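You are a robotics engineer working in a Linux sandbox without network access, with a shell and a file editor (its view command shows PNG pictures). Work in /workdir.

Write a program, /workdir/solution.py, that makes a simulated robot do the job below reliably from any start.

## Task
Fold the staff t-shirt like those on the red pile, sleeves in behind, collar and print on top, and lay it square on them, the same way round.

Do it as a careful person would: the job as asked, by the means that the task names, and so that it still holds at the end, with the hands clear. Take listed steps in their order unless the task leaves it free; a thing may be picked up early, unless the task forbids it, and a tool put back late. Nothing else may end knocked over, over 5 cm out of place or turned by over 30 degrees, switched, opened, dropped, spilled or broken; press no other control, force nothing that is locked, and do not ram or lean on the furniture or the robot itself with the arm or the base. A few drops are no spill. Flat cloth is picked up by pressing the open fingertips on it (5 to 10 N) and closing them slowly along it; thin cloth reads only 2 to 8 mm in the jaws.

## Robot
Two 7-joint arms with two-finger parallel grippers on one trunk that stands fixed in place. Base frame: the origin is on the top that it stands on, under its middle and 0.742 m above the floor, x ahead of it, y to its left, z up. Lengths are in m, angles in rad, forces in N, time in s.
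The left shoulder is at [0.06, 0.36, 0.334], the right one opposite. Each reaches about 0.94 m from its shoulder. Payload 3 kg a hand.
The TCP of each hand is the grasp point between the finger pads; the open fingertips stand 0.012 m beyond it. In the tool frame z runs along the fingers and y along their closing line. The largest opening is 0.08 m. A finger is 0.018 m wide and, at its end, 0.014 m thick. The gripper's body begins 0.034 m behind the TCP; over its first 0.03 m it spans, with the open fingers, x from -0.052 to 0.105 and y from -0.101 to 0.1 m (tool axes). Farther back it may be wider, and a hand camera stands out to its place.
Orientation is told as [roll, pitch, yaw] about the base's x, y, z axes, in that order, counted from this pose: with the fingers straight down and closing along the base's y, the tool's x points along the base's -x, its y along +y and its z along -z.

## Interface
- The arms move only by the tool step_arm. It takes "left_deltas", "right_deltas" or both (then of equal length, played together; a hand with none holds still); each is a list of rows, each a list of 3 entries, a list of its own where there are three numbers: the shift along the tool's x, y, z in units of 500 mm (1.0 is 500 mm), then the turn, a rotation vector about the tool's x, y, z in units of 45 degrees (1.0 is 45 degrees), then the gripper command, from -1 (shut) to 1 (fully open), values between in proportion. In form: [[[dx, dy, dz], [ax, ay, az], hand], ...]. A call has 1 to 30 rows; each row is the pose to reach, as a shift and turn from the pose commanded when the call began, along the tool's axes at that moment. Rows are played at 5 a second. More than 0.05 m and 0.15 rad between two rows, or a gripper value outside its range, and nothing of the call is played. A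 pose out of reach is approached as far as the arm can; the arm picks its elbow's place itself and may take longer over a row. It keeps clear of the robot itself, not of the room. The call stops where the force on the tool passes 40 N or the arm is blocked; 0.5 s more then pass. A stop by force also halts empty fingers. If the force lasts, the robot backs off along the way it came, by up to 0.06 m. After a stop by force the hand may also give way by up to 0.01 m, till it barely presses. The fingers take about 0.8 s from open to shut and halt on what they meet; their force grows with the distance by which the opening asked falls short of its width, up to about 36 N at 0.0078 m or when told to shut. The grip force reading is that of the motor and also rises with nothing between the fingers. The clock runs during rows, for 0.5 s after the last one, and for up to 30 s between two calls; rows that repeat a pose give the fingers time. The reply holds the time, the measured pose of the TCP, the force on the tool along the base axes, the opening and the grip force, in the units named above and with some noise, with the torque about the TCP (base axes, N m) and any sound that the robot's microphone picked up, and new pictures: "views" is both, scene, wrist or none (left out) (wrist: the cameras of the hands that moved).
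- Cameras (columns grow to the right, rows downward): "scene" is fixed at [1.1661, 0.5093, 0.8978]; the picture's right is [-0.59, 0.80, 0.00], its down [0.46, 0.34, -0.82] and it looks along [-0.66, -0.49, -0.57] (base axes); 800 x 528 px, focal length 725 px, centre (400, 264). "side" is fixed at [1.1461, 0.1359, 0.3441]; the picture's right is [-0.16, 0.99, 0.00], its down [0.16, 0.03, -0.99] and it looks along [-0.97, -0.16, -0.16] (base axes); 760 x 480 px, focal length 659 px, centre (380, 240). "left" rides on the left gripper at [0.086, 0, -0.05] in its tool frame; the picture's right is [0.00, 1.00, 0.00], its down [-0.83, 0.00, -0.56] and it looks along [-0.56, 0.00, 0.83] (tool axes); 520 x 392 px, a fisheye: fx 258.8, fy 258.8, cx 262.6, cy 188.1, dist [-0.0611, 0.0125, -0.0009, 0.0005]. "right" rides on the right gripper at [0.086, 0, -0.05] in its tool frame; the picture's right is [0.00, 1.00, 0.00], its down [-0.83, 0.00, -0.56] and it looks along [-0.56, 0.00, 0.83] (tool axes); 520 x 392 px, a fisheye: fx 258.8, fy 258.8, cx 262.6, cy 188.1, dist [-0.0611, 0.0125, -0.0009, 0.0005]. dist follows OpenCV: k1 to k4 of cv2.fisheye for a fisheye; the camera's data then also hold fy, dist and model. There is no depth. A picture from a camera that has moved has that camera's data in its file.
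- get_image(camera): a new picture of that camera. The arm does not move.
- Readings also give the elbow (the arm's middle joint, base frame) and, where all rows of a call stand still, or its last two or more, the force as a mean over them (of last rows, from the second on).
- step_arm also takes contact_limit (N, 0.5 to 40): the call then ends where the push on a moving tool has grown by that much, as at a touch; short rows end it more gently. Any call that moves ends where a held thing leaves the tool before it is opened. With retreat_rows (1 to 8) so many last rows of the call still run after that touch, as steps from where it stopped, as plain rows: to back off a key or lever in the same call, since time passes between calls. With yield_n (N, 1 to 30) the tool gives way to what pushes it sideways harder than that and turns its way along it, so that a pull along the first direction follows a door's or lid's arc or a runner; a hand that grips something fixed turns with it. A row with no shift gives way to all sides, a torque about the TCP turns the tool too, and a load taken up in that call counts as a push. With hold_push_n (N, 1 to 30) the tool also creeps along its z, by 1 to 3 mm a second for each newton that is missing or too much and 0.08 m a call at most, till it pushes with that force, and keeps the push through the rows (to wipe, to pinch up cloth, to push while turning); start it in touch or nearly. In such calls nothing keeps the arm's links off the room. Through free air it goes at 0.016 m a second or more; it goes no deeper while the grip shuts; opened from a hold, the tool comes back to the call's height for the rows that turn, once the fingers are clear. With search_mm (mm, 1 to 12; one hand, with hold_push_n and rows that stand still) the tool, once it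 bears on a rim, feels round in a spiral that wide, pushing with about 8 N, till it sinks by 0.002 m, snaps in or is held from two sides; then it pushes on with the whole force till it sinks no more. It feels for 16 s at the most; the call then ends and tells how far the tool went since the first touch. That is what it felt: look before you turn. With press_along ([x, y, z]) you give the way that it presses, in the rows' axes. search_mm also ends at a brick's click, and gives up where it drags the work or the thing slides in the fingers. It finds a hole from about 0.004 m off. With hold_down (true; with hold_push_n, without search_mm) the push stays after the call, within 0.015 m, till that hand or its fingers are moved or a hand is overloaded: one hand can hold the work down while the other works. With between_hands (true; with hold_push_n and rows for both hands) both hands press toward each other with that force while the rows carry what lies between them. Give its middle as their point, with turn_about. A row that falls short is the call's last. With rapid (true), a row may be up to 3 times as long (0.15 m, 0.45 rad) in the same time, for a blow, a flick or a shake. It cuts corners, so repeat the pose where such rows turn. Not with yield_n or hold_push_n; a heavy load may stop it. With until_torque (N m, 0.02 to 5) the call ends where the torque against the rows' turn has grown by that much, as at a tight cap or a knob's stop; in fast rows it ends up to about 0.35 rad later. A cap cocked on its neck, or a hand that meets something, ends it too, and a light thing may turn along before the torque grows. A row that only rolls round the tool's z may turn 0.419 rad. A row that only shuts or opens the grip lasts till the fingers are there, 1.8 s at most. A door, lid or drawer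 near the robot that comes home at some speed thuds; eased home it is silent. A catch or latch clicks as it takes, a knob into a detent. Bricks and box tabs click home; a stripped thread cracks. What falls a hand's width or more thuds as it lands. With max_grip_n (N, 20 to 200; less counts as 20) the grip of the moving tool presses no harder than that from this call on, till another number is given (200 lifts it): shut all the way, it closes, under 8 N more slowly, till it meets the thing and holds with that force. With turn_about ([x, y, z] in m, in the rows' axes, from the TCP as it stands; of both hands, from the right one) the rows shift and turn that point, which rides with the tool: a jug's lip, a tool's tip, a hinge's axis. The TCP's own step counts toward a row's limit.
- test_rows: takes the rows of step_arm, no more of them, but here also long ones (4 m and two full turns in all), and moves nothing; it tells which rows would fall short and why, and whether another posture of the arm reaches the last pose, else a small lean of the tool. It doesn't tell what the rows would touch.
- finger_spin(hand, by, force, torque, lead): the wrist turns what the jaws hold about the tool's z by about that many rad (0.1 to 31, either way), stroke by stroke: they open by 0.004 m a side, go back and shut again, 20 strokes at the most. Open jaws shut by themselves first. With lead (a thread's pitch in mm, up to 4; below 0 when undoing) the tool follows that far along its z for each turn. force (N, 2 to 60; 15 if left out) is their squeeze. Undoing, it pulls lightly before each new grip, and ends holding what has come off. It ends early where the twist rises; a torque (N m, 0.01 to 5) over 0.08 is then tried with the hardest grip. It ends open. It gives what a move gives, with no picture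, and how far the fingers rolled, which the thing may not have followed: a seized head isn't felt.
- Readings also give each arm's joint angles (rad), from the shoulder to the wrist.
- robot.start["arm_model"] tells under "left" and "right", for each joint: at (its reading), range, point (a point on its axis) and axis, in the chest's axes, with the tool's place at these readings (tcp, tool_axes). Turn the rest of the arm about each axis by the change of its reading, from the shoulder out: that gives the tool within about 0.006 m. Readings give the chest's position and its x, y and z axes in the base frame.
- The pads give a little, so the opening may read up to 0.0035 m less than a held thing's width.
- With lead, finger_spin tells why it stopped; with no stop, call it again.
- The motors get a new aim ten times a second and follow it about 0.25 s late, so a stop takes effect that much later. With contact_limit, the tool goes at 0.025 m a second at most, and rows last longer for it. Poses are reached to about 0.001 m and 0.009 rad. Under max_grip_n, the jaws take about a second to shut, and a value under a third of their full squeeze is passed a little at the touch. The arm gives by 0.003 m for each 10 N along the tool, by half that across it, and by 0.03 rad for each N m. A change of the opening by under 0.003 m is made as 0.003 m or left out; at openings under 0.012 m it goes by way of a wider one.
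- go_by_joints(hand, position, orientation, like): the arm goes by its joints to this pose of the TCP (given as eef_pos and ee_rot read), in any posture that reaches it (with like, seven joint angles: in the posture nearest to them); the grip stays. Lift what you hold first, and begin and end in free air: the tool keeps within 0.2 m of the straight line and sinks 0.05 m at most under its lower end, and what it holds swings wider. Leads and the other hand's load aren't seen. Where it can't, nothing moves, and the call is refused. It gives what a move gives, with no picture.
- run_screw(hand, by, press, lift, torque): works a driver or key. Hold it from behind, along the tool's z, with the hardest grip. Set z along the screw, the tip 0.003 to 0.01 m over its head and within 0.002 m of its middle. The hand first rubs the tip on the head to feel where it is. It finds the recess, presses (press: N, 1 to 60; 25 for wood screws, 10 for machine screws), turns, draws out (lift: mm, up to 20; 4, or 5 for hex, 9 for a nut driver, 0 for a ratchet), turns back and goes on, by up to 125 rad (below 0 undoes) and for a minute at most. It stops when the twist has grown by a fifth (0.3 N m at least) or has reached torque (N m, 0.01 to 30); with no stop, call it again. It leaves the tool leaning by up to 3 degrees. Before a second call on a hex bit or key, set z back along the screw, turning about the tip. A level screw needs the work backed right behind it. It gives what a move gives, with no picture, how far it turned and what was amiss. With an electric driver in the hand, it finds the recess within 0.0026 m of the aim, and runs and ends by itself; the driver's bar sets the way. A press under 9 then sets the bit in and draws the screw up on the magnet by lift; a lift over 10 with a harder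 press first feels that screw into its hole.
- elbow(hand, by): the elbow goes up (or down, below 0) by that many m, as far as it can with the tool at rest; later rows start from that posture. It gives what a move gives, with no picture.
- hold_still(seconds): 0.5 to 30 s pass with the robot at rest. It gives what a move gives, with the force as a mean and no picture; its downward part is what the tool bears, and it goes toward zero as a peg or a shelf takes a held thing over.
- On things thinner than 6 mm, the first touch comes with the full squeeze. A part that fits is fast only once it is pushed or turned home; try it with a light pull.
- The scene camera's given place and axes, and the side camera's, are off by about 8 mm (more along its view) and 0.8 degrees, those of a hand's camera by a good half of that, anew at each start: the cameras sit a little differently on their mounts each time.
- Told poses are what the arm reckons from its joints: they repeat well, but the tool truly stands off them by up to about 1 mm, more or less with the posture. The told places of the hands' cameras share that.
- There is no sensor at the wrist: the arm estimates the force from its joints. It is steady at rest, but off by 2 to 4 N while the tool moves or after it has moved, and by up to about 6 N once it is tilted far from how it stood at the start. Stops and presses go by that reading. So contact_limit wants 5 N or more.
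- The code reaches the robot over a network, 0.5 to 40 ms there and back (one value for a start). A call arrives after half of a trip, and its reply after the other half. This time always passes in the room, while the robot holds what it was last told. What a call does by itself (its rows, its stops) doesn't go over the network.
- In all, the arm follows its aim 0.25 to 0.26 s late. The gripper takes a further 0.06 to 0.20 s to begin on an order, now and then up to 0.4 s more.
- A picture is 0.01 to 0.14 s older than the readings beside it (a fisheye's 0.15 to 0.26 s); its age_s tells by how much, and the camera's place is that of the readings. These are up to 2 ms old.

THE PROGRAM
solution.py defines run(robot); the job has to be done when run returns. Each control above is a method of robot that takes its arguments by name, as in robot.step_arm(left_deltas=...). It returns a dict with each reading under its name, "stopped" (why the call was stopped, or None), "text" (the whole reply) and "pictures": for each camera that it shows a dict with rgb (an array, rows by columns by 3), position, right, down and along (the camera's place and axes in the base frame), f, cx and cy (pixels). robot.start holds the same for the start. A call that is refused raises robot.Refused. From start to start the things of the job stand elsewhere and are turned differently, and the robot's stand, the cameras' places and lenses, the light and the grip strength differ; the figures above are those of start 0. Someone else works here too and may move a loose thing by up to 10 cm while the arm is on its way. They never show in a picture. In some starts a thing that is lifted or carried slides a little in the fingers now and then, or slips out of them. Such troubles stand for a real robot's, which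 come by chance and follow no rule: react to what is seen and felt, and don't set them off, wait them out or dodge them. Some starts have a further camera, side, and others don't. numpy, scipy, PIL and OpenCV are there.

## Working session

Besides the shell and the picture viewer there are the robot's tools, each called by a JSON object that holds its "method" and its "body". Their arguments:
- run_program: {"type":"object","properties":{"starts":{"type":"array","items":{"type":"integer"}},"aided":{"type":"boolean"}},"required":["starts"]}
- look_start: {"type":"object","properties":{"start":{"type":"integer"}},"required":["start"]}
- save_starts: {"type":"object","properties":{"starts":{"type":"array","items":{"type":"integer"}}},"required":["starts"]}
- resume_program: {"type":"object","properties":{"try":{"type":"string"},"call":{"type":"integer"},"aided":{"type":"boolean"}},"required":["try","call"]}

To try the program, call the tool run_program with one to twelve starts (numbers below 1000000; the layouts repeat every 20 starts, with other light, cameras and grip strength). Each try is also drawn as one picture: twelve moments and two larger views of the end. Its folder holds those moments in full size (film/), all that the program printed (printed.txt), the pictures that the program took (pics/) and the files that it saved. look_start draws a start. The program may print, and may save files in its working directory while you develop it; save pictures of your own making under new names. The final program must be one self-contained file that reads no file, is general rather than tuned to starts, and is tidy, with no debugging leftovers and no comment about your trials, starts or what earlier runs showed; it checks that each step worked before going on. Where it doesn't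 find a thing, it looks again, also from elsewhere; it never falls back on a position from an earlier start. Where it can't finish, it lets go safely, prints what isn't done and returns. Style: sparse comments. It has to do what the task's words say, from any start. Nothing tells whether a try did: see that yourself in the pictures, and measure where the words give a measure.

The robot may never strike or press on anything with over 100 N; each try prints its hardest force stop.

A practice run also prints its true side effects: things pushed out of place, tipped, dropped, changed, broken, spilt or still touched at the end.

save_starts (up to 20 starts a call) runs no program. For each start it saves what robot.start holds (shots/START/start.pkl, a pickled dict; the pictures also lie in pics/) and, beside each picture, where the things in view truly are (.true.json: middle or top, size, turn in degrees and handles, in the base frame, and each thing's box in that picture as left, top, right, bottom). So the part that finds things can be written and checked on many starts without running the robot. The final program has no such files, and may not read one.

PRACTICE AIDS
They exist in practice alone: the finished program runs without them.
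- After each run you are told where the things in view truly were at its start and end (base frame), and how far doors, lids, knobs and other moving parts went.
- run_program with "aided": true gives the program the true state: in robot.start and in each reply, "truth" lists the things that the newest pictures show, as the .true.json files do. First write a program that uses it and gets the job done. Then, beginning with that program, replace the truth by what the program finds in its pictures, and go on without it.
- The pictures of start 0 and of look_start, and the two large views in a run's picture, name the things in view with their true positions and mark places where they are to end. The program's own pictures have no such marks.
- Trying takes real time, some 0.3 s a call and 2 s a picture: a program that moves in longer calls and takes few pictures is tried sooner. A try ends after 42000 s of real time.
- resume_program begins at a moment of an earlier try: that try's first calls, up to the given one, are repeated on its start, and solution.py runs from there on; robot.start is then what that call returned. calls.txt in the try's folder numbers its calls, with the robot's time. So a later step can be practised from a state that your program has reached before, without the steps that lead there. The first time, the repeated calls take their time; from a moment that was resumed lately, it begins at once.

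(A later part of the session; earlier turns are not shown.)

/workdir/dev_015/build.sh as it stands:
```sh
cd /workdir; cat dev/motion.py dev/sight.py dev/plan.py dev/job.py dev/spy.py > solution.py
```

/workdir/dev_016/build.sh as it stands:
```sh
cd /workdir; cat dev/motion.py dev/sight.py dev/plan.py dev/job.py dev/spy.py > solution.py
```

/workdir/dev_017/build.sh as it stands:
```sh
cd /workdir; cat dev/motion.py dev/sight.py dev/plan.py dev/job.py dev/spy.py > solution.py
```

View /workdir/v/a.jpg

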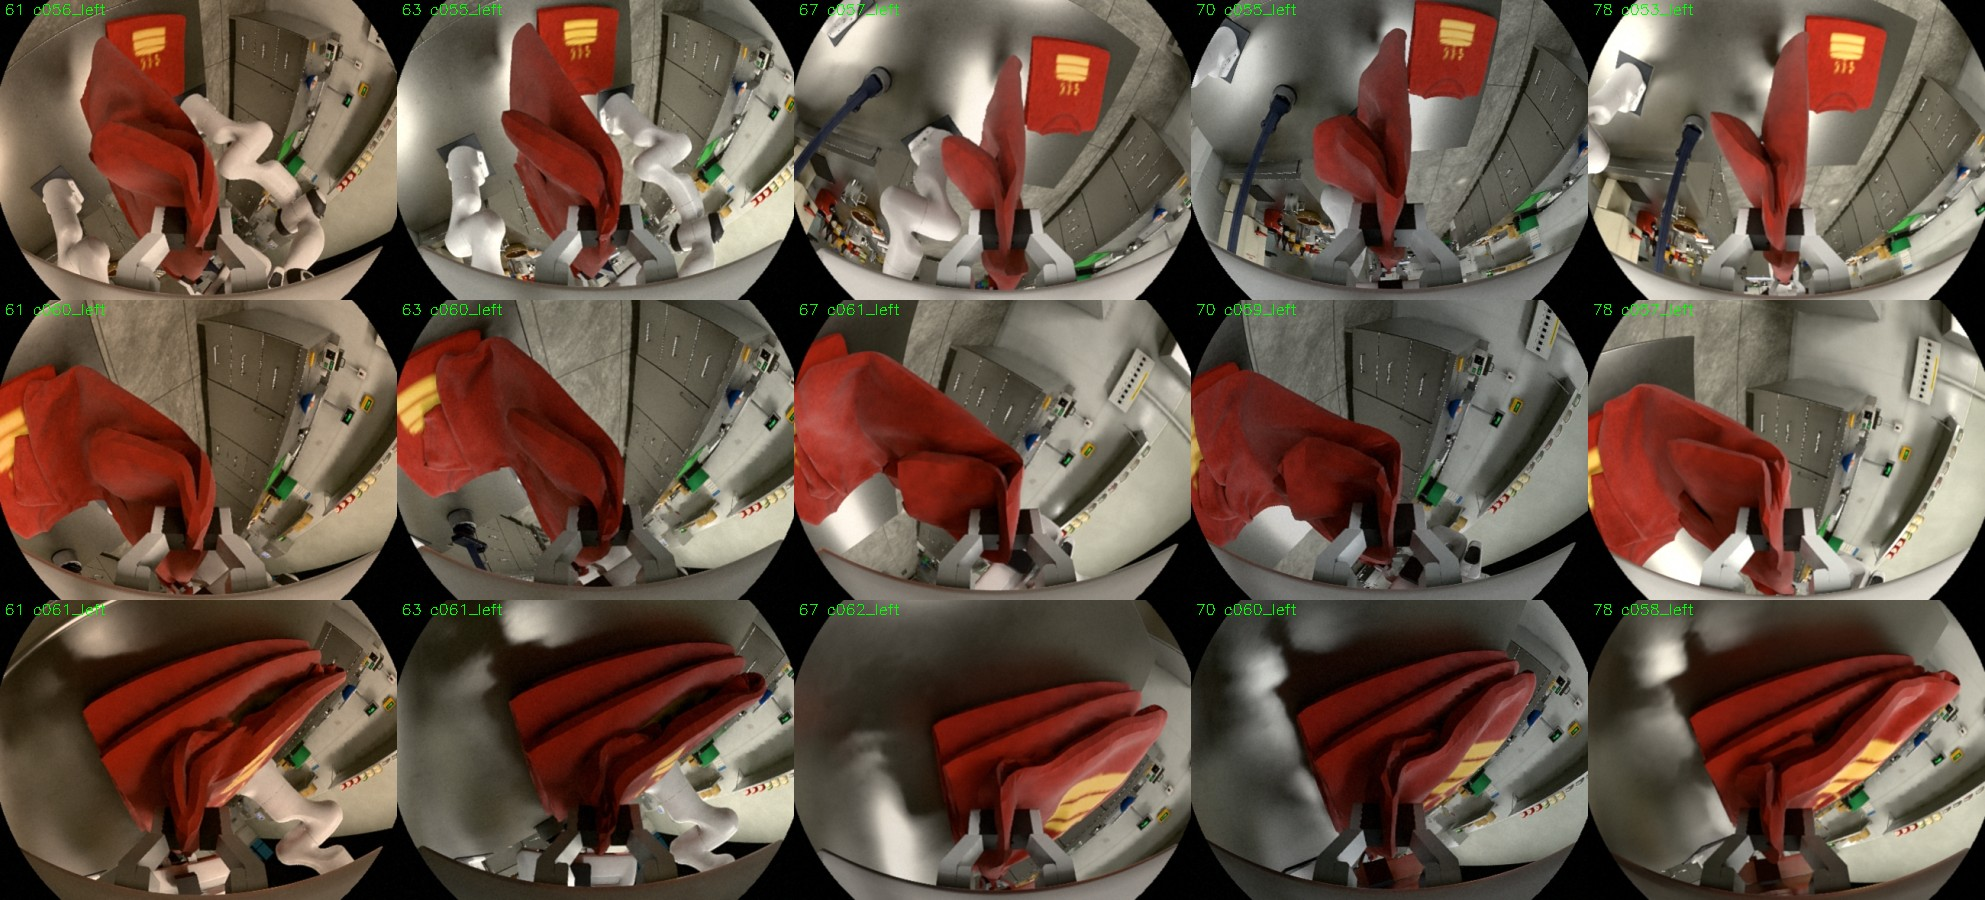

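```bash
cd /workdir && wc -l dev/*.py && cat dev/build.sh
```

```text
    14 dev/diag.py
    14 dev/e1.py
    21 dev/e2.py
    40 dev/e3.py
    99 dev/e4.py
    22 dev/e5.py
   237 dev/e6.py
    25 dev/e7.py
    24 dev/e8.py
    15 dev/e9.py
    14 dev/end.py
    66 dev/fake.py
    21 dev/fin.py
    11 dev/gap.py
    26 dev/hem.py
     9 dev/hooks.py
    16 dev/jl.py
   494 dev/job.py
    11 dev/jq.py
    16 dev/lay.py
     7 dev/laypics.py
   109 dev/lib0.py
    10 dev/mont.py
   165 dev/motion.py
     8 dev/ortho.py
    24 dev/patch.py
    21 dev/pick.py
    16 dev/pin.py
   139 dev/plan.py
    15 dev/rec.py
    16 dev/resume.py
    13 dev/side.py
   234 dev/sight.py
    19 dev/spr.py
    33 dev/spy.py
    16 dev/st.py
    16 dev/state.py
    11 dev/t_brink.py
    22 dev/t_collar.py
    26 dev/t_e8.py
    11 dev/t_low.py
    12 dev/t_margin.py
    19 dev/t_plan.py
    14 dev/t_probe.py
     7 dev/t_site.py
    22 dev/t_stroke.py
    19 dev/t_survey.py
    16 dev/tilt.py
    15 dev/tops.py
    11 dev/tr.py
    35 dev/vis.py
    13 dev/zoom.py
  2309 total
cd /workdir; cat dev/motion.py dev/sight.py dev/plan.py dev/job.py dev/hooks.py dev/spy.py > solution.py
```

```bash
cd /workdir && cat dev/motion.py
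```

```text
import re
from contextlib import suppress

import cv2
import numpy as np
from scipy import ndimage
from scipy.optimize import least_squares
from scipy.spatial.transform import Rotation

HANDS = ("left", "right")
OTHER = {"left": "right", "right": "left"}
SIDE = {"left": 1.0, "right": -1.0}
SHOULDER = {h: np.array([0.06, 0.36 * SIDE[h], 0.334]) for h in HANDS}
UP = np.array([0.0, 0.0, 1.0])
LEVEL = np.array([1.0, 1.0, 0.0])
DOWNWARD = np.diag([-1.0, 1.0, -1.0])
CAMERA_AT = np.array([0.086, 0.0, -0.05])
CAMERA_AXES = np.array([[0, 1, 0], [-0.8268, 0, -0.5625], [-0.5625, 0, 0.8268]]).T
FAST = dict(rapid=True, step=0.07, swing=0.24)


class Setback(Exception):
    pass


def unit(v):
    v = np.asarray(v, float)
    return v / (np.linalg.norm(v, axis=-1, keepdims=True) + 1e-12)


def length(v):
    return np.linalg.norm(v, axis=-1)


def heading(v):
    return np.arctan2(v[1], v[0])


def toward(angle):
    return np.stack([np.cos(angle), np.sin(angle), np.zeros_like(angle, float)], -1)


def wrap(angle, period=2 * np.pi):
    return (angle + period / 2) % period - period / 2


def excess(x):
    return np.maximum(x, 0)


def spin(rotvec):
    return Rotation.from_rotvec(rotvec).as_matrix()


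def down(yaw):
    return spin(yaw * UP) @ DOWNWARD


def bearing(hand, p):
    return heading(p - SHOULDER[hand])


def wound(hand, p, yaw):
    """How far the wrist is turned from the middle of its range."""
    return wrap(yaw - bearing(hand, p) + 0.785 * SIDE[hand])


def easy_yaw(hand, p, yaw):
    return bearing(hand, p) - 0.785 * SIDE[hand] + wound(hand, p, yaw)


def yaw_and_tilt(turn):
    tilt = unit(np.cross(-UP, turn[:, 2])) * np.arccos(min(1, -turn[2, 2]))
    return heading(spin(-tilt) @ turn[:, 1]) - np.pi / 2, tilt


def camera_pose(place, target, right):
    along = unit(np.subtract(target, place))
    right = unit(right - along * np.dot(right, along))
    axes = np.stack([right, np.cross(along, right), along], 1)
    turn = Rotation.from_matrix(axes @ CAMERA_AXES.T).as_matrix()
    return place - turn @ CAMERA_AT, turn


class Arms:
    """Plays steps of the form {hand: (position, orientation, opening)}; None keeps a value."""

    def __init__(self, robot):
        self.robot = robot
        self.reading = robot.start
        self.aim = {h: (*self.measured(h), 0.08 if self.width(h) > 0.02 else 0.0) for h in HANDS}

    def measured(self, hand):
        turn = Rotation.from_euler("xyz", self.reading[hand + "_ee_rot"]).as_matrix()
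        return np.array(self.reading[hand + "_eef_pos"]), turn @ DOWNWARD

    def place(self, hand):
        return self.aim[hand][0]

    def width(self, hand):
        return self.reading[hand + "_gripper_width"]

    def track(self, steps, step, swing):
        now = {h: self.aim[h] for h in HANDS if any(h in s for s in steps)}
        track = {h: [] for h in now}
        for s in steps:
            goal, turns, count = {}, {}, s.get("rows", 1)
            for h, old in now.items():
                new = (*s.get(h, ()), None, None, None)
                goal[h] = tuple(o if n is None else n for o, n in zip(old, new))
                turns[h] = Rotation.from_matrix(old[1].T @ goal[h][1]).as_rotvec()
                need = max(length(goal[h][0] - old[0]) / s.get("step", step), length(turns[h]) / swing)
                count = max(count, int(np.ceil(need - 0.01)))
            for h, (p, turn, opening) in now.items():
                track[h] += [(p + f * (goal[h][0] - p), turn @ spin(f * turns[h]), goal[h][2])
                             for f in np.arange(1, count + 1) / count]
            now = goal
        return track

    def rows(self, track):
        rows = {}
        for h, poses in track.items():
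            p, turn, _ = self.aim[h]
            rows[h + "_deltas"] = [[(turn.T @ (q - p) / 0.5).tolist(),
                                    (Rotation.from_matrix(turn.T @ r).as_rotvec() * 4 / np.pi).tolist(),
                                    opening / 0.04 - 1] for q, r, opening in poses[:30]]
        return rows

    def move(self, *steps, step=0.04, swing=0.13, views=None, **options):
        """True if the hands arrive; rows that fall a little short on the way are passed over."""
        misses = 0
        while steps:
            track = self.track(steps, step, swing)
            steps = [dict(zip(track, poses)) for poses in zip(*track.values())]
            shown = {"views": views} if views and len(steps) <= 30 else {}
            self.reading = self.robot.step_arm(**self.rows(track), **options, **shown)
            short = re.search(r"out of reach\D*(\d+)", self.reading["text"])
            played = min(int(short[1]) if short else 30, len(steps))
            reached, steps = steps[played - 1], steps[played:]
            for h, pose in reached.items():
                moved = short or self.reading["stopped"] or "hold_push_n" in options
                self.aim[h] = (*self.measured(h), pose[2]) if moved else pose
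            misses += bool(short)
            if self.reading["stopped"] or misses > 6:
                return False
            if short and any(length(self.place(h) - p) > (0.08 if steps else 0.03) for h, (p, _, _) in reached.items()):
                return False
            if short and steps and misses == 1:
                self.raise_elbows(HANDS)
        return True

    def raise_elbows(self, hands, slack=0.11):
        for h in hands:
            p, turn, opening = self.aim[h]
            outward = unit(np.cross(UP, p - 0.207 * turn[:, 2] - SHOULDER[h]))
            if opening == 0.08 and abs(self.reading[h + "_joint angles"][2]) > 1.3:
                way = bearing(h, p)
                roll = SIDE[h] * (easy_yaw(h, p, yaw_and_tilt(turn)[0]) - way)
                with suppress(self.robot.Refused):
                    self.reading = self.robot.go_by_joints(
                        hand=h, position=p.tolist(), like=[-SIDE[h] * way, 0, 0, 2, 0, 1.4, roll],
                        orientation=Rotation.from_matrix(turn @ DOWNWARD).as_euler("xyz").tolist())
            elif abs((self.reading[h + "_elbow"] - SHOULDER[h]) @ outward) > slack:
                with suppress(self.robot.Refused):
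                    self.reading = self.robot.elbow(hand=h, by=0.2)
```

```bash
cd /workdir && cat dev/job.py | head -420
```

```text
HANG = np.array([0.38, 0.0, 1.04])
HANG_YAW = {"left": 0.55, "right": 3.54}
BACK_LENGTH = 0.66
HEM = 0.052
DIAGONAL = 0.732
SEAM = 0.23
EMPTY = 0.0006
BOTH_LAYERS = 0.0055
ATTEMPTS = 8
LOOKOUTS = np.array([[(0.5, 0.3, 0), (0.4, -0.14, 0)], [(0.35, 0.62, 0), (0.45, -0.5, 0)], [(0.62, 0.2, 0), (0.3, -0.2, 0)]])


class Job:
    def __init__(self, robot):
        self.arms = Arms(robot)
        self.trim = {h: np.zeros(3) for h in HANDS}
        self.idle = dict.fromkeys(HANDS, 0.0)
        self.table = -0.005
        self.pile = self.brink = None
        self.spread_on = self.folded = None
        self.pile_shift = 0.0
        self.attempt = 0

    def holds(self, hand):
        return self.arms.aim[hand][2] == 0

    def has_cloth(self, hand):
        return self.holds(hand) and EMPTY <= self.arms.width(hand) < 0.025

    def insist(self, complaint, errors, limits):
        """Limits widen a little with each attempt."""
        log('insist',complaint,np.array(errors,float),np.array(limits))  #dev
        if np.any(np.greater(errors, np.multiply(limits, 1 + 0.1 * self.attempt))):
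            raise Setback(complaint)
        if VAR.get('force','#') in complaint: VAR.pop('force'); raise Setback('FORCED '+complaint)  #dev

    def go(self, *steps, **options):
        if not self.arms.move(*steps, **options):
            raise Setback(self.arms.reading["stopped"] or "a pose was out of reach")
        if any(self.holds(h) and not self.has_cloth(h) for h in HANDS):
            raise Setback("the shirt is not in the fingers")

    def set_jaws(self, hands, opening):
        for _ in range(3):
            if self.arms.move({h: (None, None, opening) for h in hands}, views='both' * (opening == 0)):
                return

    def route(self, *stations):
        """Steps through stations {hand: (position, yaw, tilt)}, each hand leaning as its arm needs."""
        now = {h: (p, *yaw_and_tilt(turn)) for h, (p, turn, _) in self.arms.aim.items() if any(h in s for s in stations)}
        paths = {h: [] for h in now}
        for station in stations:
            legs = {}
            for h, old in now.items():
                now[h] = (*station[h], *(None, old[1], np.zeros(3))[len(station[h]):]) if h in station else old
                legs[h] = [(p, easy_yaw(h, p, yaw), tilt) for p, yaw, tilt in (old, now[h])]
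            count = np.ceil(max(max(length(b[0] - a[0]) / 0.069, abs(b[1] - a[1]) / 0.45, 1) for a, b in legs.values()))
            for h, leg in legs.items():
                for f in np.arange(1, count + 1) / count:
                    p, yaw, tilt = (a + f * (b - a) for a, b in zip(*leg))
                    paths[h].append((p if f == 1 or self.holds(h) else kept_clear(h, p), yaw, tilt))
        poses = {h: [None if h in paths else self.arms.aim[h]] * max(map(len, paths.values())) for h in HANDS}
        for h in sorted(paths, reverse=True) * len(paths):
            poses[h] = leaning_path(h, paths[h], poses[OTHER[h]], self.pile)
        return [dict(zip(paths, step)) for step in zip(*(poses[h] for h in paths))]

    def overhead(self, hand, target, height, yaw=None):
        ahead = toward(bearing(hand, target) if yaw is None else yaw)
        reach = (target - SHOULDER[hand]) * LEVEL
        place = kept_clear(hand, target + height * UP - unit(reach) * excess(length(reach) - 0.56))
        p, turn = camera_pose(place, target + 0.12 * height * ahead, np.cross(UP, ahead))
        return (p, *yaw_and_tilt(turn))

    def photograph(self, hands, *steps):
        self.go(*steps, {"rows": 2, **{h: () for h in hands}}, views="both", **FAST)  #dev
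        #final self.go(*steps, {"rows": 2, **{h: () for h in hands}}, views="wrist", **FAST)
        return [View(self.arms.reading["pictures"][h], self.trim[h]) for h in hands]

    def look(self, station):
        """Pictures from the hands of a station; any other free hand goes aside."""
        free = [h for h in HANDS if not self.holds(h)]
        rise = {h: (self.arms.place(h) * LEVEL + 0.24 * UP,) for h in free if self.arms.place(h)[2] < 0.2}
        aside = {h: (np.array([0.36, 0.69 * SIDE[h], 0.36]), -0.3 * SIDE[h]) for h in free}
        steps = self.route(*filter(None, [rise, aside | station]))
        steps[-1] = {h: (*pose, 0.08) for h, pose in steps[-1].items()}
        views = self.photograph(list(station), *steps) if station else self.go(*steps, **FAST)
        self.arms.raise_elbows(free)
        return views

    def look_at(self, target):
        hand = min(HANDS, key=lambda h: self.holds(h) + abs(length((target - SHOULDER[h]) * LEVEL) - 0.4))
        return self.look({hand: self.overhead(hand, target, 0.46)})

    def search(self, name, find):
        views = []
        for left, right in LOOKOUTS:
            views += self.look({"left": self.overhead("left", left, 0.58), "right": self.overhead("right", right, 0.62)})
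            found = find(views)
            if found is not None:
                return found, views
        raise Setback(f"{name} is not in view")

    def pinch(self, grips, opening, slack=0.15, inward=0.0, thickness=EMPTY):
        """Pinch up cloth at {hand: (point, yaw)}; a hand leans only about its closing line."""
        twist, tilt = (m.ravel() for m in np.meshgrid(np.linspace(-slack, slack, 13), np.linspace(-0.64, 0.64, 33)))
        options = {}
        for h, (p, yaw) in grips.items():
            p = p * LEVEL + (self.table + PILE_HEIGHT * (pile_gap(self.pile, p) < 0.02) + 0.016) * UP
            turns = spin((yaw + twist)[:, None] * UP) @ DOWNWARD @ spin(tilt[:, None] * [0, 1, 0])
            cost = 0.1 * tilt ** 2 + 0.02 * (twist / slack) ** 2 + 0.2 * excess(abs(wound(h, p, yaw + twist)) - 2.4)
            options[h] = (p, turns, cost + 0.5 * strain(h, p + 0.06 * UP, turns, self.pile))
        chosen = best_pair(options, self.pile, self.arms.aim)
        log('pinch',{h:(np.round(options[h][0]-.016*UP,3).tolist(),*np.round([grips[h][1],twist[i],tilt[i],strain(h,options[h][0],options[h][1][i],self.pile)],2).tolist()) for h,i in chosen.items()})  #dev
        for h, i in chosen.items():
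            spot, turn = options[h][0] + inward * abs(twist[i]), options[h][1][i]
            self.go(*self.route({h: (kept_clear(h, spot + 0.134 * UP), *yaw_and_tilt(turn))}), **FAST)
            self.arms.raise_elbows([h], 0.06)
            self.go({h: (spot + 0.064 * UP, turn, opening)}, {h: (spot + 0.026 * UP,), "step": 0.013}, **FAST)
            self.touch(h)
        if thickness == EMPTY:
            self.set_jaws(grips, 0.0)
        for h in grips:
            for again in range(2):
                if self.holds(h) and self.arms.width(h) >= thickness:
                    break
                if self.holds(h):
                    log('MISSED',h)  #dev
                    self.set_jaws([h], opening + 0.01 * again)
                self.press_and_shut(h)
        self.go()

    def touch(self, hand):
        self.idle[hand] = -self.arms.aim[hand][1][:, 2] @ self.arms.reading[hand + "_force"]
        self.arms.move({hand: (self.arms.place(hand) * LEVEL + (self.table - 0.005) * UP,)}, step=0.004, contact_limit=5)

    def press_and_shut(self, hand):
        push = float(np.clip(8 + self.idle[hand], 6.5, 10))
        if not self.arms.move({"rows": 5, hand: ()}, {hand: (None, None, 0.0)}, hold_push_n=push, views='both'):
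            self.set_jaws([hand], 0.0)

    def locate_pile(self):
        """Seen from two opposite ways, the print also shows how far each camera sits off its told place."""
        rough, survey = self.search("the pile", lambda views: find_pile(views, self.table))
        target = rough(0.03, 0, PILE_HEIGHT)
        views = [self.look({"right": self.overhead("right", target, 0.44, bearing("right", target) + turn)})[0]
                 for turn in (-0.6, np.pi - 0.6)]
        views += self.look({"left": self.overhead("left", rough(0.07), 0.48)})
        marks = [find_print(*plan_view([v], self.table + PILE_HEIGHT), rough(PILE_PRINT)) for v in views]
        if any(mark is None for mark in marks) or np.ptp(marks, axis=0).max() > 0.06:
            raise Setback("the views of the pile do not agree")
        for h, i in (("right", 0), ("left", 2)):
            self.trim[h] += ((marks[0] + marks[1]) / 2 - marks[i]) @ views[i].axes
        views = [View(v.camera, self.trim[h]) for v, h in zip(views + survey, ("right", "right", "left", *HANDS))]
        piles = [find_pile([v], self.table) or rough for v in views[:2]]
        log('trim',self.trim,*[(p.origin.round(4),round(np.degrees(p.angle),1),0) for p in piles])  #dev
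        self.pile = Frame((piles[0].origin + piles[1].origin) / 2, heading(piles[0].a + piles[1].a))
        self.brink = find_brink(views, self.pile)

    def pinch_tip(self):
        """The left hand takes the heap by a tip that sticks out; returns the heap's middle."""
        heap, _ = self.search("the shirt", lambda views: loose_cloth(views, self.pile))
        found = sorted(tips(heap), key=lambda t: self.brink.local(t[0])[0] > 0.01)
        tip, out = found[self.attempt // 2 % len(found)]
        heap = loose_cloth(self.look({"left": self.overhead("left", tip - 0.03 * out, 0.42)}), self.pile)
        if heap is None:
            raise Setback("the shirt is no longer where it was seen")
        tip, out = min(tips(heap), key=lambda t: length(t[0] - tip))
        self.pinch({"left": (GRID[heap][length(GRID[heap] - tip) < 0.04].mean(0), heading(-out))}, 0.06, slack=1.1)
        if not self.attempt:
            self.table = self.pile.origin[2] = self.arms.place("left")[2] - 0.016
        return GRID[heap].mean(0)

    def pinch_chest(self):
        """Hung by the right of its chest, a folded shirt has the left sleeve's corner lowest."""
        shirt, self.folded = self.folded, None
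        spots = shirt(0.22, np.linspace(-0.09, -0.04, 11))
        gap = pile_gap(self.pile, spots)
        spot = spots[excess(0.07 - np.maximum(gap, -2.5 * gap)).argmin()]
        self.look({})
        yaw = min((shirt.angle + np.pi / 2, shirt.angle - np.pi / 2), key=lambda yaw: abs(wound("right", spot, yaw) - 0.6))
        self.pinch({"right": (spot, yaw)}, 0.064, thickness=BOTH_LAYERS)
        return spot

    def hang(self, hand, middle):
        self.look({})
        p, tilt = self.arms.place(hand), 1.45 * toward(bearing(hand, HANG) - np.pi / 2)
        self.go(*self.route({hand: ((p + middle) / 2 * LEVEL + max(p[2], 0.25) * UP,)},
                            {hand: (middle * LEVEL + max(p[2], 0.65) * UP, HANG_YAW[hand])},
                            {hand: (HANG, HANG_YAW[hand], tilt)}), **FAST)

    def take_lowest(self, hand):
        eye, ways = HANG * LEVEL + 0.265 * UP, toward(-SIDE[hand] * np.radians([92, 148, 120]))
        poses = [camera_pose(eye - 0.31 * way, eye + 0.065 * UP, np.cross(UP, way)) for way in ways]
        for lower in (0, 0.2, 0.4):
            if lower:
                self.go({OTHER[hand]: (HANG - lower * UP,)})
            corner = lowest_corner([self.photograph([hand], {hand: pose})[0] for pose in poses], eye + 0.035 * UP)
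            log('corner',corner)  #dev
            if corner is not None:
                break
        else:
            raise Setback("no hanging corner is in view")
        way = ways[-1]
        turn, spot = spin(1.6 * np.cross(way, UP)) @ down(heading(way)), corner + 0.024 * UP
        self.go({hand: (spot - 0.11 * way, turn)}, {hand: (spot + 0.008 * way,), "step": 0.025}, **FAST)
        self.go({hand: (None, None, 0.0)})
        return length(self.arms.place(OTHER[hand]) - spot)

    def hand_over(self, hand, span):
        """The upper hand goes down past the lower one and lets go."""
        def ends(slope):
            arm = (span / 2 - 0.025) * np.array([0, np.cos(slope), SIDE[hand] * np.sin(slope)])
            return {h: (HANG - 0.4 * UP + SIDE[h] * arm, -SIDE[h] * np.pi / 2) for h in HANDS}

        self.go(*self.route(ends(0), ends(-0.7)), views='scene', **FAST)
        self.set_jaws([hand], 0.08)

    def slide_pile(self, hand, distance, tilt):
        """The open fingertips push the pile sideways, towards the other hand."""
        way = -SIDE[hand] * self.pile.l
        turn = spin(tilt * np.cross(way, UP)) @ down(heading(-way))
        edge = self.pile(up=0.022) - (PILE_SIZE[1] / 2 + 0.016) * way
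        self.go(*self.route({hand: (edge - 0.04 * way + 0.16 * UP, *yaw_and_tilt(turn))}), **FAST)
        self.arms.move({hand: (edge - 0.04 * way + 0.08 * UP, turn)}, {hand: (edge - 0.04 * way,), "step": 0.012},
                       {hand: (edge + distance * way,), "step": 0.008}, views='both')
        self.go({hand: (self.arms.place(hand) - 0.035 * way + 0.015 * UP,)})
        expected = Frame(self.pile.origin + distance * way, self.pile.angle)
        views = self.look({"right": self.overhead("right", expected(0.03, 0, PILE_HEIGHT), 0.44)})
        pile = find_pile(views, self.table, expected(PILE_PRINT))
        log('slid',distance,pile and np.array([*self.pile.local(pile.origin),np.degrees(wrap(pile.angle-self.pile.angle))]))  #dev
        self.pile_shift += self.pile.local((pile or expected).origin)[1]
        self.pile = pile or expected
        self.look({})

    def fetch_pile(self):
        """A pile whose far corner is out of the left hand's reach is brought nearer until the job is done."""
        beyond = length((self.pile(0.147, -0.14) - SHOULDER["left"]) * LEVEL) - 0.945
        if beyond > 0.075:
            self.slide_pile("right", beyond, 0.2)

    def put_pile_back(self):
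        for _ in range(2):
            if self.pile_shift > 0.025:
                self.look({})
                self.slide_pile("left", self.pile_shift, 0.6)

    def take_diagonal(self):
        """The lowest point of a hanging shirt is a corner; hung by a sleeve, it is the opposite hem corner."""
        middle = HANG if any(map(self.holds, HANDS)) else self.pinch_chest() if self.folded else self.pinch_tip()
        for _ in range(3):
            hand = next(filter(self.holds, HANDS))
            self.hang(hand, middle)
            if hand == "left":
                self.fetch_pile()
            span, middle = self.take_lowest(OTHER[hand]), HANG
            log('span',span)  #dev
            if span > 0.66:
                return
            self.hand_over(hand, span)
        raise Setback("the shirt does not hang free")

    def spread(self):
        """Taut between a sleeve and the opposite hem corner, the shirt is swept onto the table, shoulders first."""
        run = spreading_site(self.pile, self.brink)
        sleeve = run(0.17, 0.25, 0.04 + 0.03 * (pile_gap(self.pile, run(0.17, 0.25)) < 0.04))
        rays = sleeve + np.linspace(0.47, DIAGONAL - 0.02, 9)[:, None, None] * toward(run.angle - np.arange(1.25, 1.6, 0.03))
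        along, across = run.local(rays[:-1])
        cost = awkward("right", rays[:-1]) + 2 * excess(self.brink.local(rays[-1])[0] + 0.13) + 0.05 * across - 0.3 * along
        i, j = np.unravel_index(cost.argmin(), cost.shape)
        ray, rest = rays[:, j], rays[i, j]
        log('spread',run.origin,np.degrees(run.angle),length(self.arms.place("left") - self.arms.place("right")),np.array(run.local(ray[-1])),np.array(run.local(rest)))  #dev

        def hold(*places):
            return {h: (p, run.angle + turn) for h, p, turn in zip(HANDS, places, (-np.pi / 2, np.pi / 2))}

        def taut(p, slope=0.5):
            return hold(p, p + DIAGONAL * (np.sin(slope) * UP - np.cos(slope) * run.l))

        self.go(*self.route(hold(run(0.05, 0.27, 0.58), run(0.05, -0.39, 0.64)), taut(run(-0.09, 0.2, 0.31))), **FAST)
        self.arms.raise_elbows(HANDS)
        steps = self.route(taut(run(-0.11, 0.2, 0.258)), taut(run(-0.015, 0.217, 0.218)), taut(sleeve))
        self.go(steps[0] | {"rows": 3}, *steps[1:], views='scene', **FAST)
        self.go(*self.route({"right": (ray[-3] + 0.27 * UP,)}, {"right": (ray[-1] + 0.1 * UP,)},
                            {"right": (rest + 0.05 * UP,)}), step=0.045)
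        self.set_jaws(["right"], 0.08)
        return Frame(run(0.013, 0.005), run.angle - 0.33)

    def look_at_collar(self, site):
        cloth = loose_cloth(self.look_at(site(0.05, -0.01)), self.pile)
        found = None if cloth is None else find_collar(cloth, site)
        if found: log('neck',found[0].origin,np.degrees(found[0].angle),np.array(site.local(found[0].origin)),*[e[58] for e in found[1]])  #dev
        return found or (None, None)

    def release_sleeve(self, site):
        """The sleeve is kept for another sweep unless both shoulders lie open."""
        neck, edges = self.look_at_collar(site)
        p = self.arms.place("left")
        if not neck or neck.local(p)[1] < 0.235:
            if neck or self.attempt % 2:
                self.go({"left": (kept_clear("left", p - 0.12 * self.brink.a + 0.03 * UP),)}, {"left": (None, None, 0.08)})
            raise Setback("the shirt did not spread out")
        slope = wrap(heading(edges[1][45] - edges[1][8]) - neck.angle + np.pi / 2)
        log('slope',slope)  #dev
        if slope < 0.27 and self.attempt < 3:
            raise Setback("a shoulder is tucked under")
        seam = Frame(edges[0][0], heading(edges[0][50] - edges[0][5]))
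        along, across = seam.local(p)
        log('sleeve',along,across,neck.local(p)[1])  #dev
        self.go({"left": (seam(max(along, 0.24), min(across, -0.022), p[2]),)}, step=0.015)
        # The loosened fingers stroke the sleeve's pleat off the shoulder.
        p = self.arms.place("left") - 0.016 * UP
        self.arms.move({"left": (p, None, 0.016)}, {"left": (p + 0.08 * toward(site.angle + 0.33),)}, step=0.012)
        self.set_jaws(["left"], 0.08)

    def take_shoulders(self, site, next_site):
        neck, edges = self.look_at_collar(site)
        if not neck:
            raise Setback("the collar does not lie open")
        grips, flips, i = {}, {}, round(0.145 / CELL)
        for h, edge in zip(HANDS, edges):
            inward = heading(edge[i + 6] - edge[i - 12]) - SIDE[h] * np.pi / 2
            p = edge[i] + 0.018 * toward(inward)
            poses = (p, inward), (next_site(SHOULDER_DROP, SIDE[h] * SHOULDER_GRIP), next_site.angle)
            flips[h] = min((0, np.pi * (h == "left")), key=lambda flip: np.ptp([0, *(wound(h, q, yaw + flip) for q, yaw in poses)]))
            grips[h] = (p, inward + flips[h])
        self.pinch(grips, 0.05, slack=0.7, inward=0.022 * neck.a)
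        log("flips",flips)  #dev
        self.spread_on = None
        return flips

    def halve(self, site, flips):
        """Hanging by its shoulders, the shirt is laid down hem first and then back over itself."""
        log('halve',site.origin,np.degrees(site.angle))  #dev

        def hold(along, up, tilt=0.35):
            return {h: (site(along, SIDE[h] * SHOULDER_GRIP, up), site.angle + flips[h], tilt * site.l) for h in HANDS}

        planned, site = site, Frame(site(HEM, 0.022), site.angle)
        hanging = hold(0.08, 0.69, 0)
        rise = {h: (kept_clear(h, 0.8 * self.arms.place(h) + 0.2 * hanging[h][0] + 0.1 * UP),) for h in HANDS}
        self.go(*self.route(rise, hanging), **FAST)
        self.go(*self.route(hold(-0.03, 0.671)), {"rows": 5}, views='scene')
        self.arms.raise_elbows(HANDS)
        self.go(*self.route(hold(-0.03, 0.626), hold(0.12, 0.561), hold(0.24, 0.441)), step=0.03)
        corner = find_hem(common(self.photograph(HANDS), "cloth", GRID + (self.table + 0.004) * UP, unseen=1), planned)
        offset = corner - (HEM, SEAM)
        shift = np.clip(np.nan_to_num(offset), -0.04, (0.02, 0.04))
        site = Frame(planned(*shift), site.angle)
        log('hem',corner,site.origin)  #dev
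        end = hold(SHOULDER_DROP, 0.025, 0.4)
        for p, _, _ in end.values():
            p[2] += np.interp(pile_gap(self.pile, p), [0.04, 0.12, 0.14], [PILE_HEIGHT + 0.008, 0.012, 0])
        above = {h: (p + 0.015 * site.a + 0.05 * UP, *turn) for h, (p, *turn) in end.items()}
        self.go(*self.route(hold(0.395, 0.311, 0), hold(0.195, 0.21, 0.4), above, end), step=0.03, views='scene')
        self.arms.move({h: (self.arms.place(h) - 0.005 * SIDE[h] * site.l,) for h in HANDS})
        self.set_jaws(HANDS, 0.04)
        self.folded = site
        self.insist("the hem does not lie straight", abs(np.nan_to_num(offset - shift, nan=0.025)), 0.022)

    def take_crease(self):
        """Both hands pinch the two layers where the left side is to fold under."""
        site = self.folded
        views = self.look_at(site(0.17, 0.03))
        cloth, ink = plan_view(views, self.table + 0.012)
        middle, mask = find_print(cloth, ink, site(PRINT)), loose_cloth(views, self.pile)
        if middle is None or mask is None:
            # Face down, the right of its chest lies on the left.
            self.folded = None if mask is None else Frame(site(0, 0.17), site.angle)
            raise Setback("the print is not on top")
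        rim, horns = rim_and_horns(mask)
        expected = Frame(middle, site.angle)(HORN[0] - PRINT, HORN[1])
        horn = min(rim[horns], key=lambda p: length(p - expected), default=middle)
        log('horn',np.array(site.local(horn)),np.array(site.local(middle)))  #dev
        self.insist("the chest does not lie flat", np.abs(Frame(expected, site.angle).local(horn)), (0.022, 0.04))
        angle = heading(middle - horn) + np.arcsin(HORN[1] / length(middle - horn))
        shirt = self.folded = Frame(Frame(horn, angle)(*-HORN, self.table), angle)
        fold = 0.15 + np.median(np.nan_to_num(run_out(cloth, shirt(0.15, CREASE + np.linspace(-0.02, 0.02, 5)), shirt.a, 0.28)))
        log('crease',shirt.origin,np.degrees(wrap(shirt.angle-site.angle)),np.array(site.local(shirt.origin)),fold,0.15+run_out(cloth, shirt(0.15, [-.14,0,.14]), shirt.a, 0.28),shirt.local(middle)[0])  #dev
        self.insist("the halved shirt is not as long as the pile", abs(fold - PILE_SIZE[0]), 0.024)
        near = np.clip(shirt.local(site(HEM + 0.026, CREASE))[0], 0.06, 0.088)
        grips = {"right": (shirt(near, CREASE), shirt.angle), "left": (shirt(fold - 0.03, CREASE), shirt.angle + np.pi)}
        self.pinch(grips, 0.064, thickness=BOTH_LAYERS)
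        return fold

    def follow_pile(self):
        """The pile may have been moved since it was measured."""
        views = self.photograph(["right"])
        seen = find_pile(views, self.table, self.pile(PILE_PRINT), 0.45)
        log('follow',seen and (np.round(self.pile.local(seen.origin),4),np.degrees(wrap(seen.angle-self.pile.angle))))  #dev
        if seen and length(seen.origin - self.pile.origin) + 0.2 * abs(wrap(seen.angle - self.pile.angle)) > 0.03:
            self.pile = seen

    def lay_on_pile(self, fold):
        """Hanging by one crease, the shirt tucks its far side under as it is laid out and back."""
        shirt, self.folded = Frame(self.folded(fold / 2), self.folded.angle), None
        along = {h: shirt.local(self.arms.place(h))[0] + SIDE[h] * 0.002 for h in HANDS}
        lean = {h: yaw_and_tilt(self.arms.aim[h][1])[1] @ shirt.l + 0.15 * (h == "right") for h in HANDS}

        def hold(across, up, tilt=0.0, share=1.0, lead=0.0):
            turn = wrap(self.pile.angle - shirt.angle + 1) - 1
            f = Frame(shirt.origin + share * (self.pile.origin - shirt.origin), shirt.angle + share * turn)
            near = f(along["right"], across, PILE_HEIGHT + up)
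            far = near + (along["left"] - along["right"]) * toward(f.angle + np.arange(-lead, 0.6, 0.005))
            far = far[excess(length(far - SHOULDER["left"]) - 0.93).argmin()]
            return {h: (p, f.angle + np.pi * (h == "left"), lean[h] * f.l - tilt * f.a) for h, p in zip(HANDS, (far, near))}

        self.go(*self.route(hold(0.0, 0.3, share=0)), views='scene')
        self.go(*self.route(*[hold(0.03 + 0.21 * s, 0.54, share=s) for s in (0.15, 0.6, 1)]), views='both')
        self.follow_pile()
        self.go(*self.route(hold(0.16, 0.54)), step=0.025)
        self.arms.raise_elbows(HANDS)
        self.go(*self.route(hold(0.095, 0.515)), {"rows": 3}, step=0.02)
        self.go(*self.route(hold(-0.05, 0.38), hold(-0.14, 0.29, lead=0.05)), step=0.025, views='both')
        self.go(*self.route(hold(0.015, 0.13, 0.3), hold(0.121, 0.036, 0.5)), step=0.025, views='both')
        self.set_jaws(HANDS, 0.035)
        self.folded = Frame(self.pile(-fold / 2), self.pile.angle)
        self.go({h: (self.arms.place(h) - 0.07 * self.arms.aim[h][1][:, 2],) for h in HANDS}, step=0.02)
```

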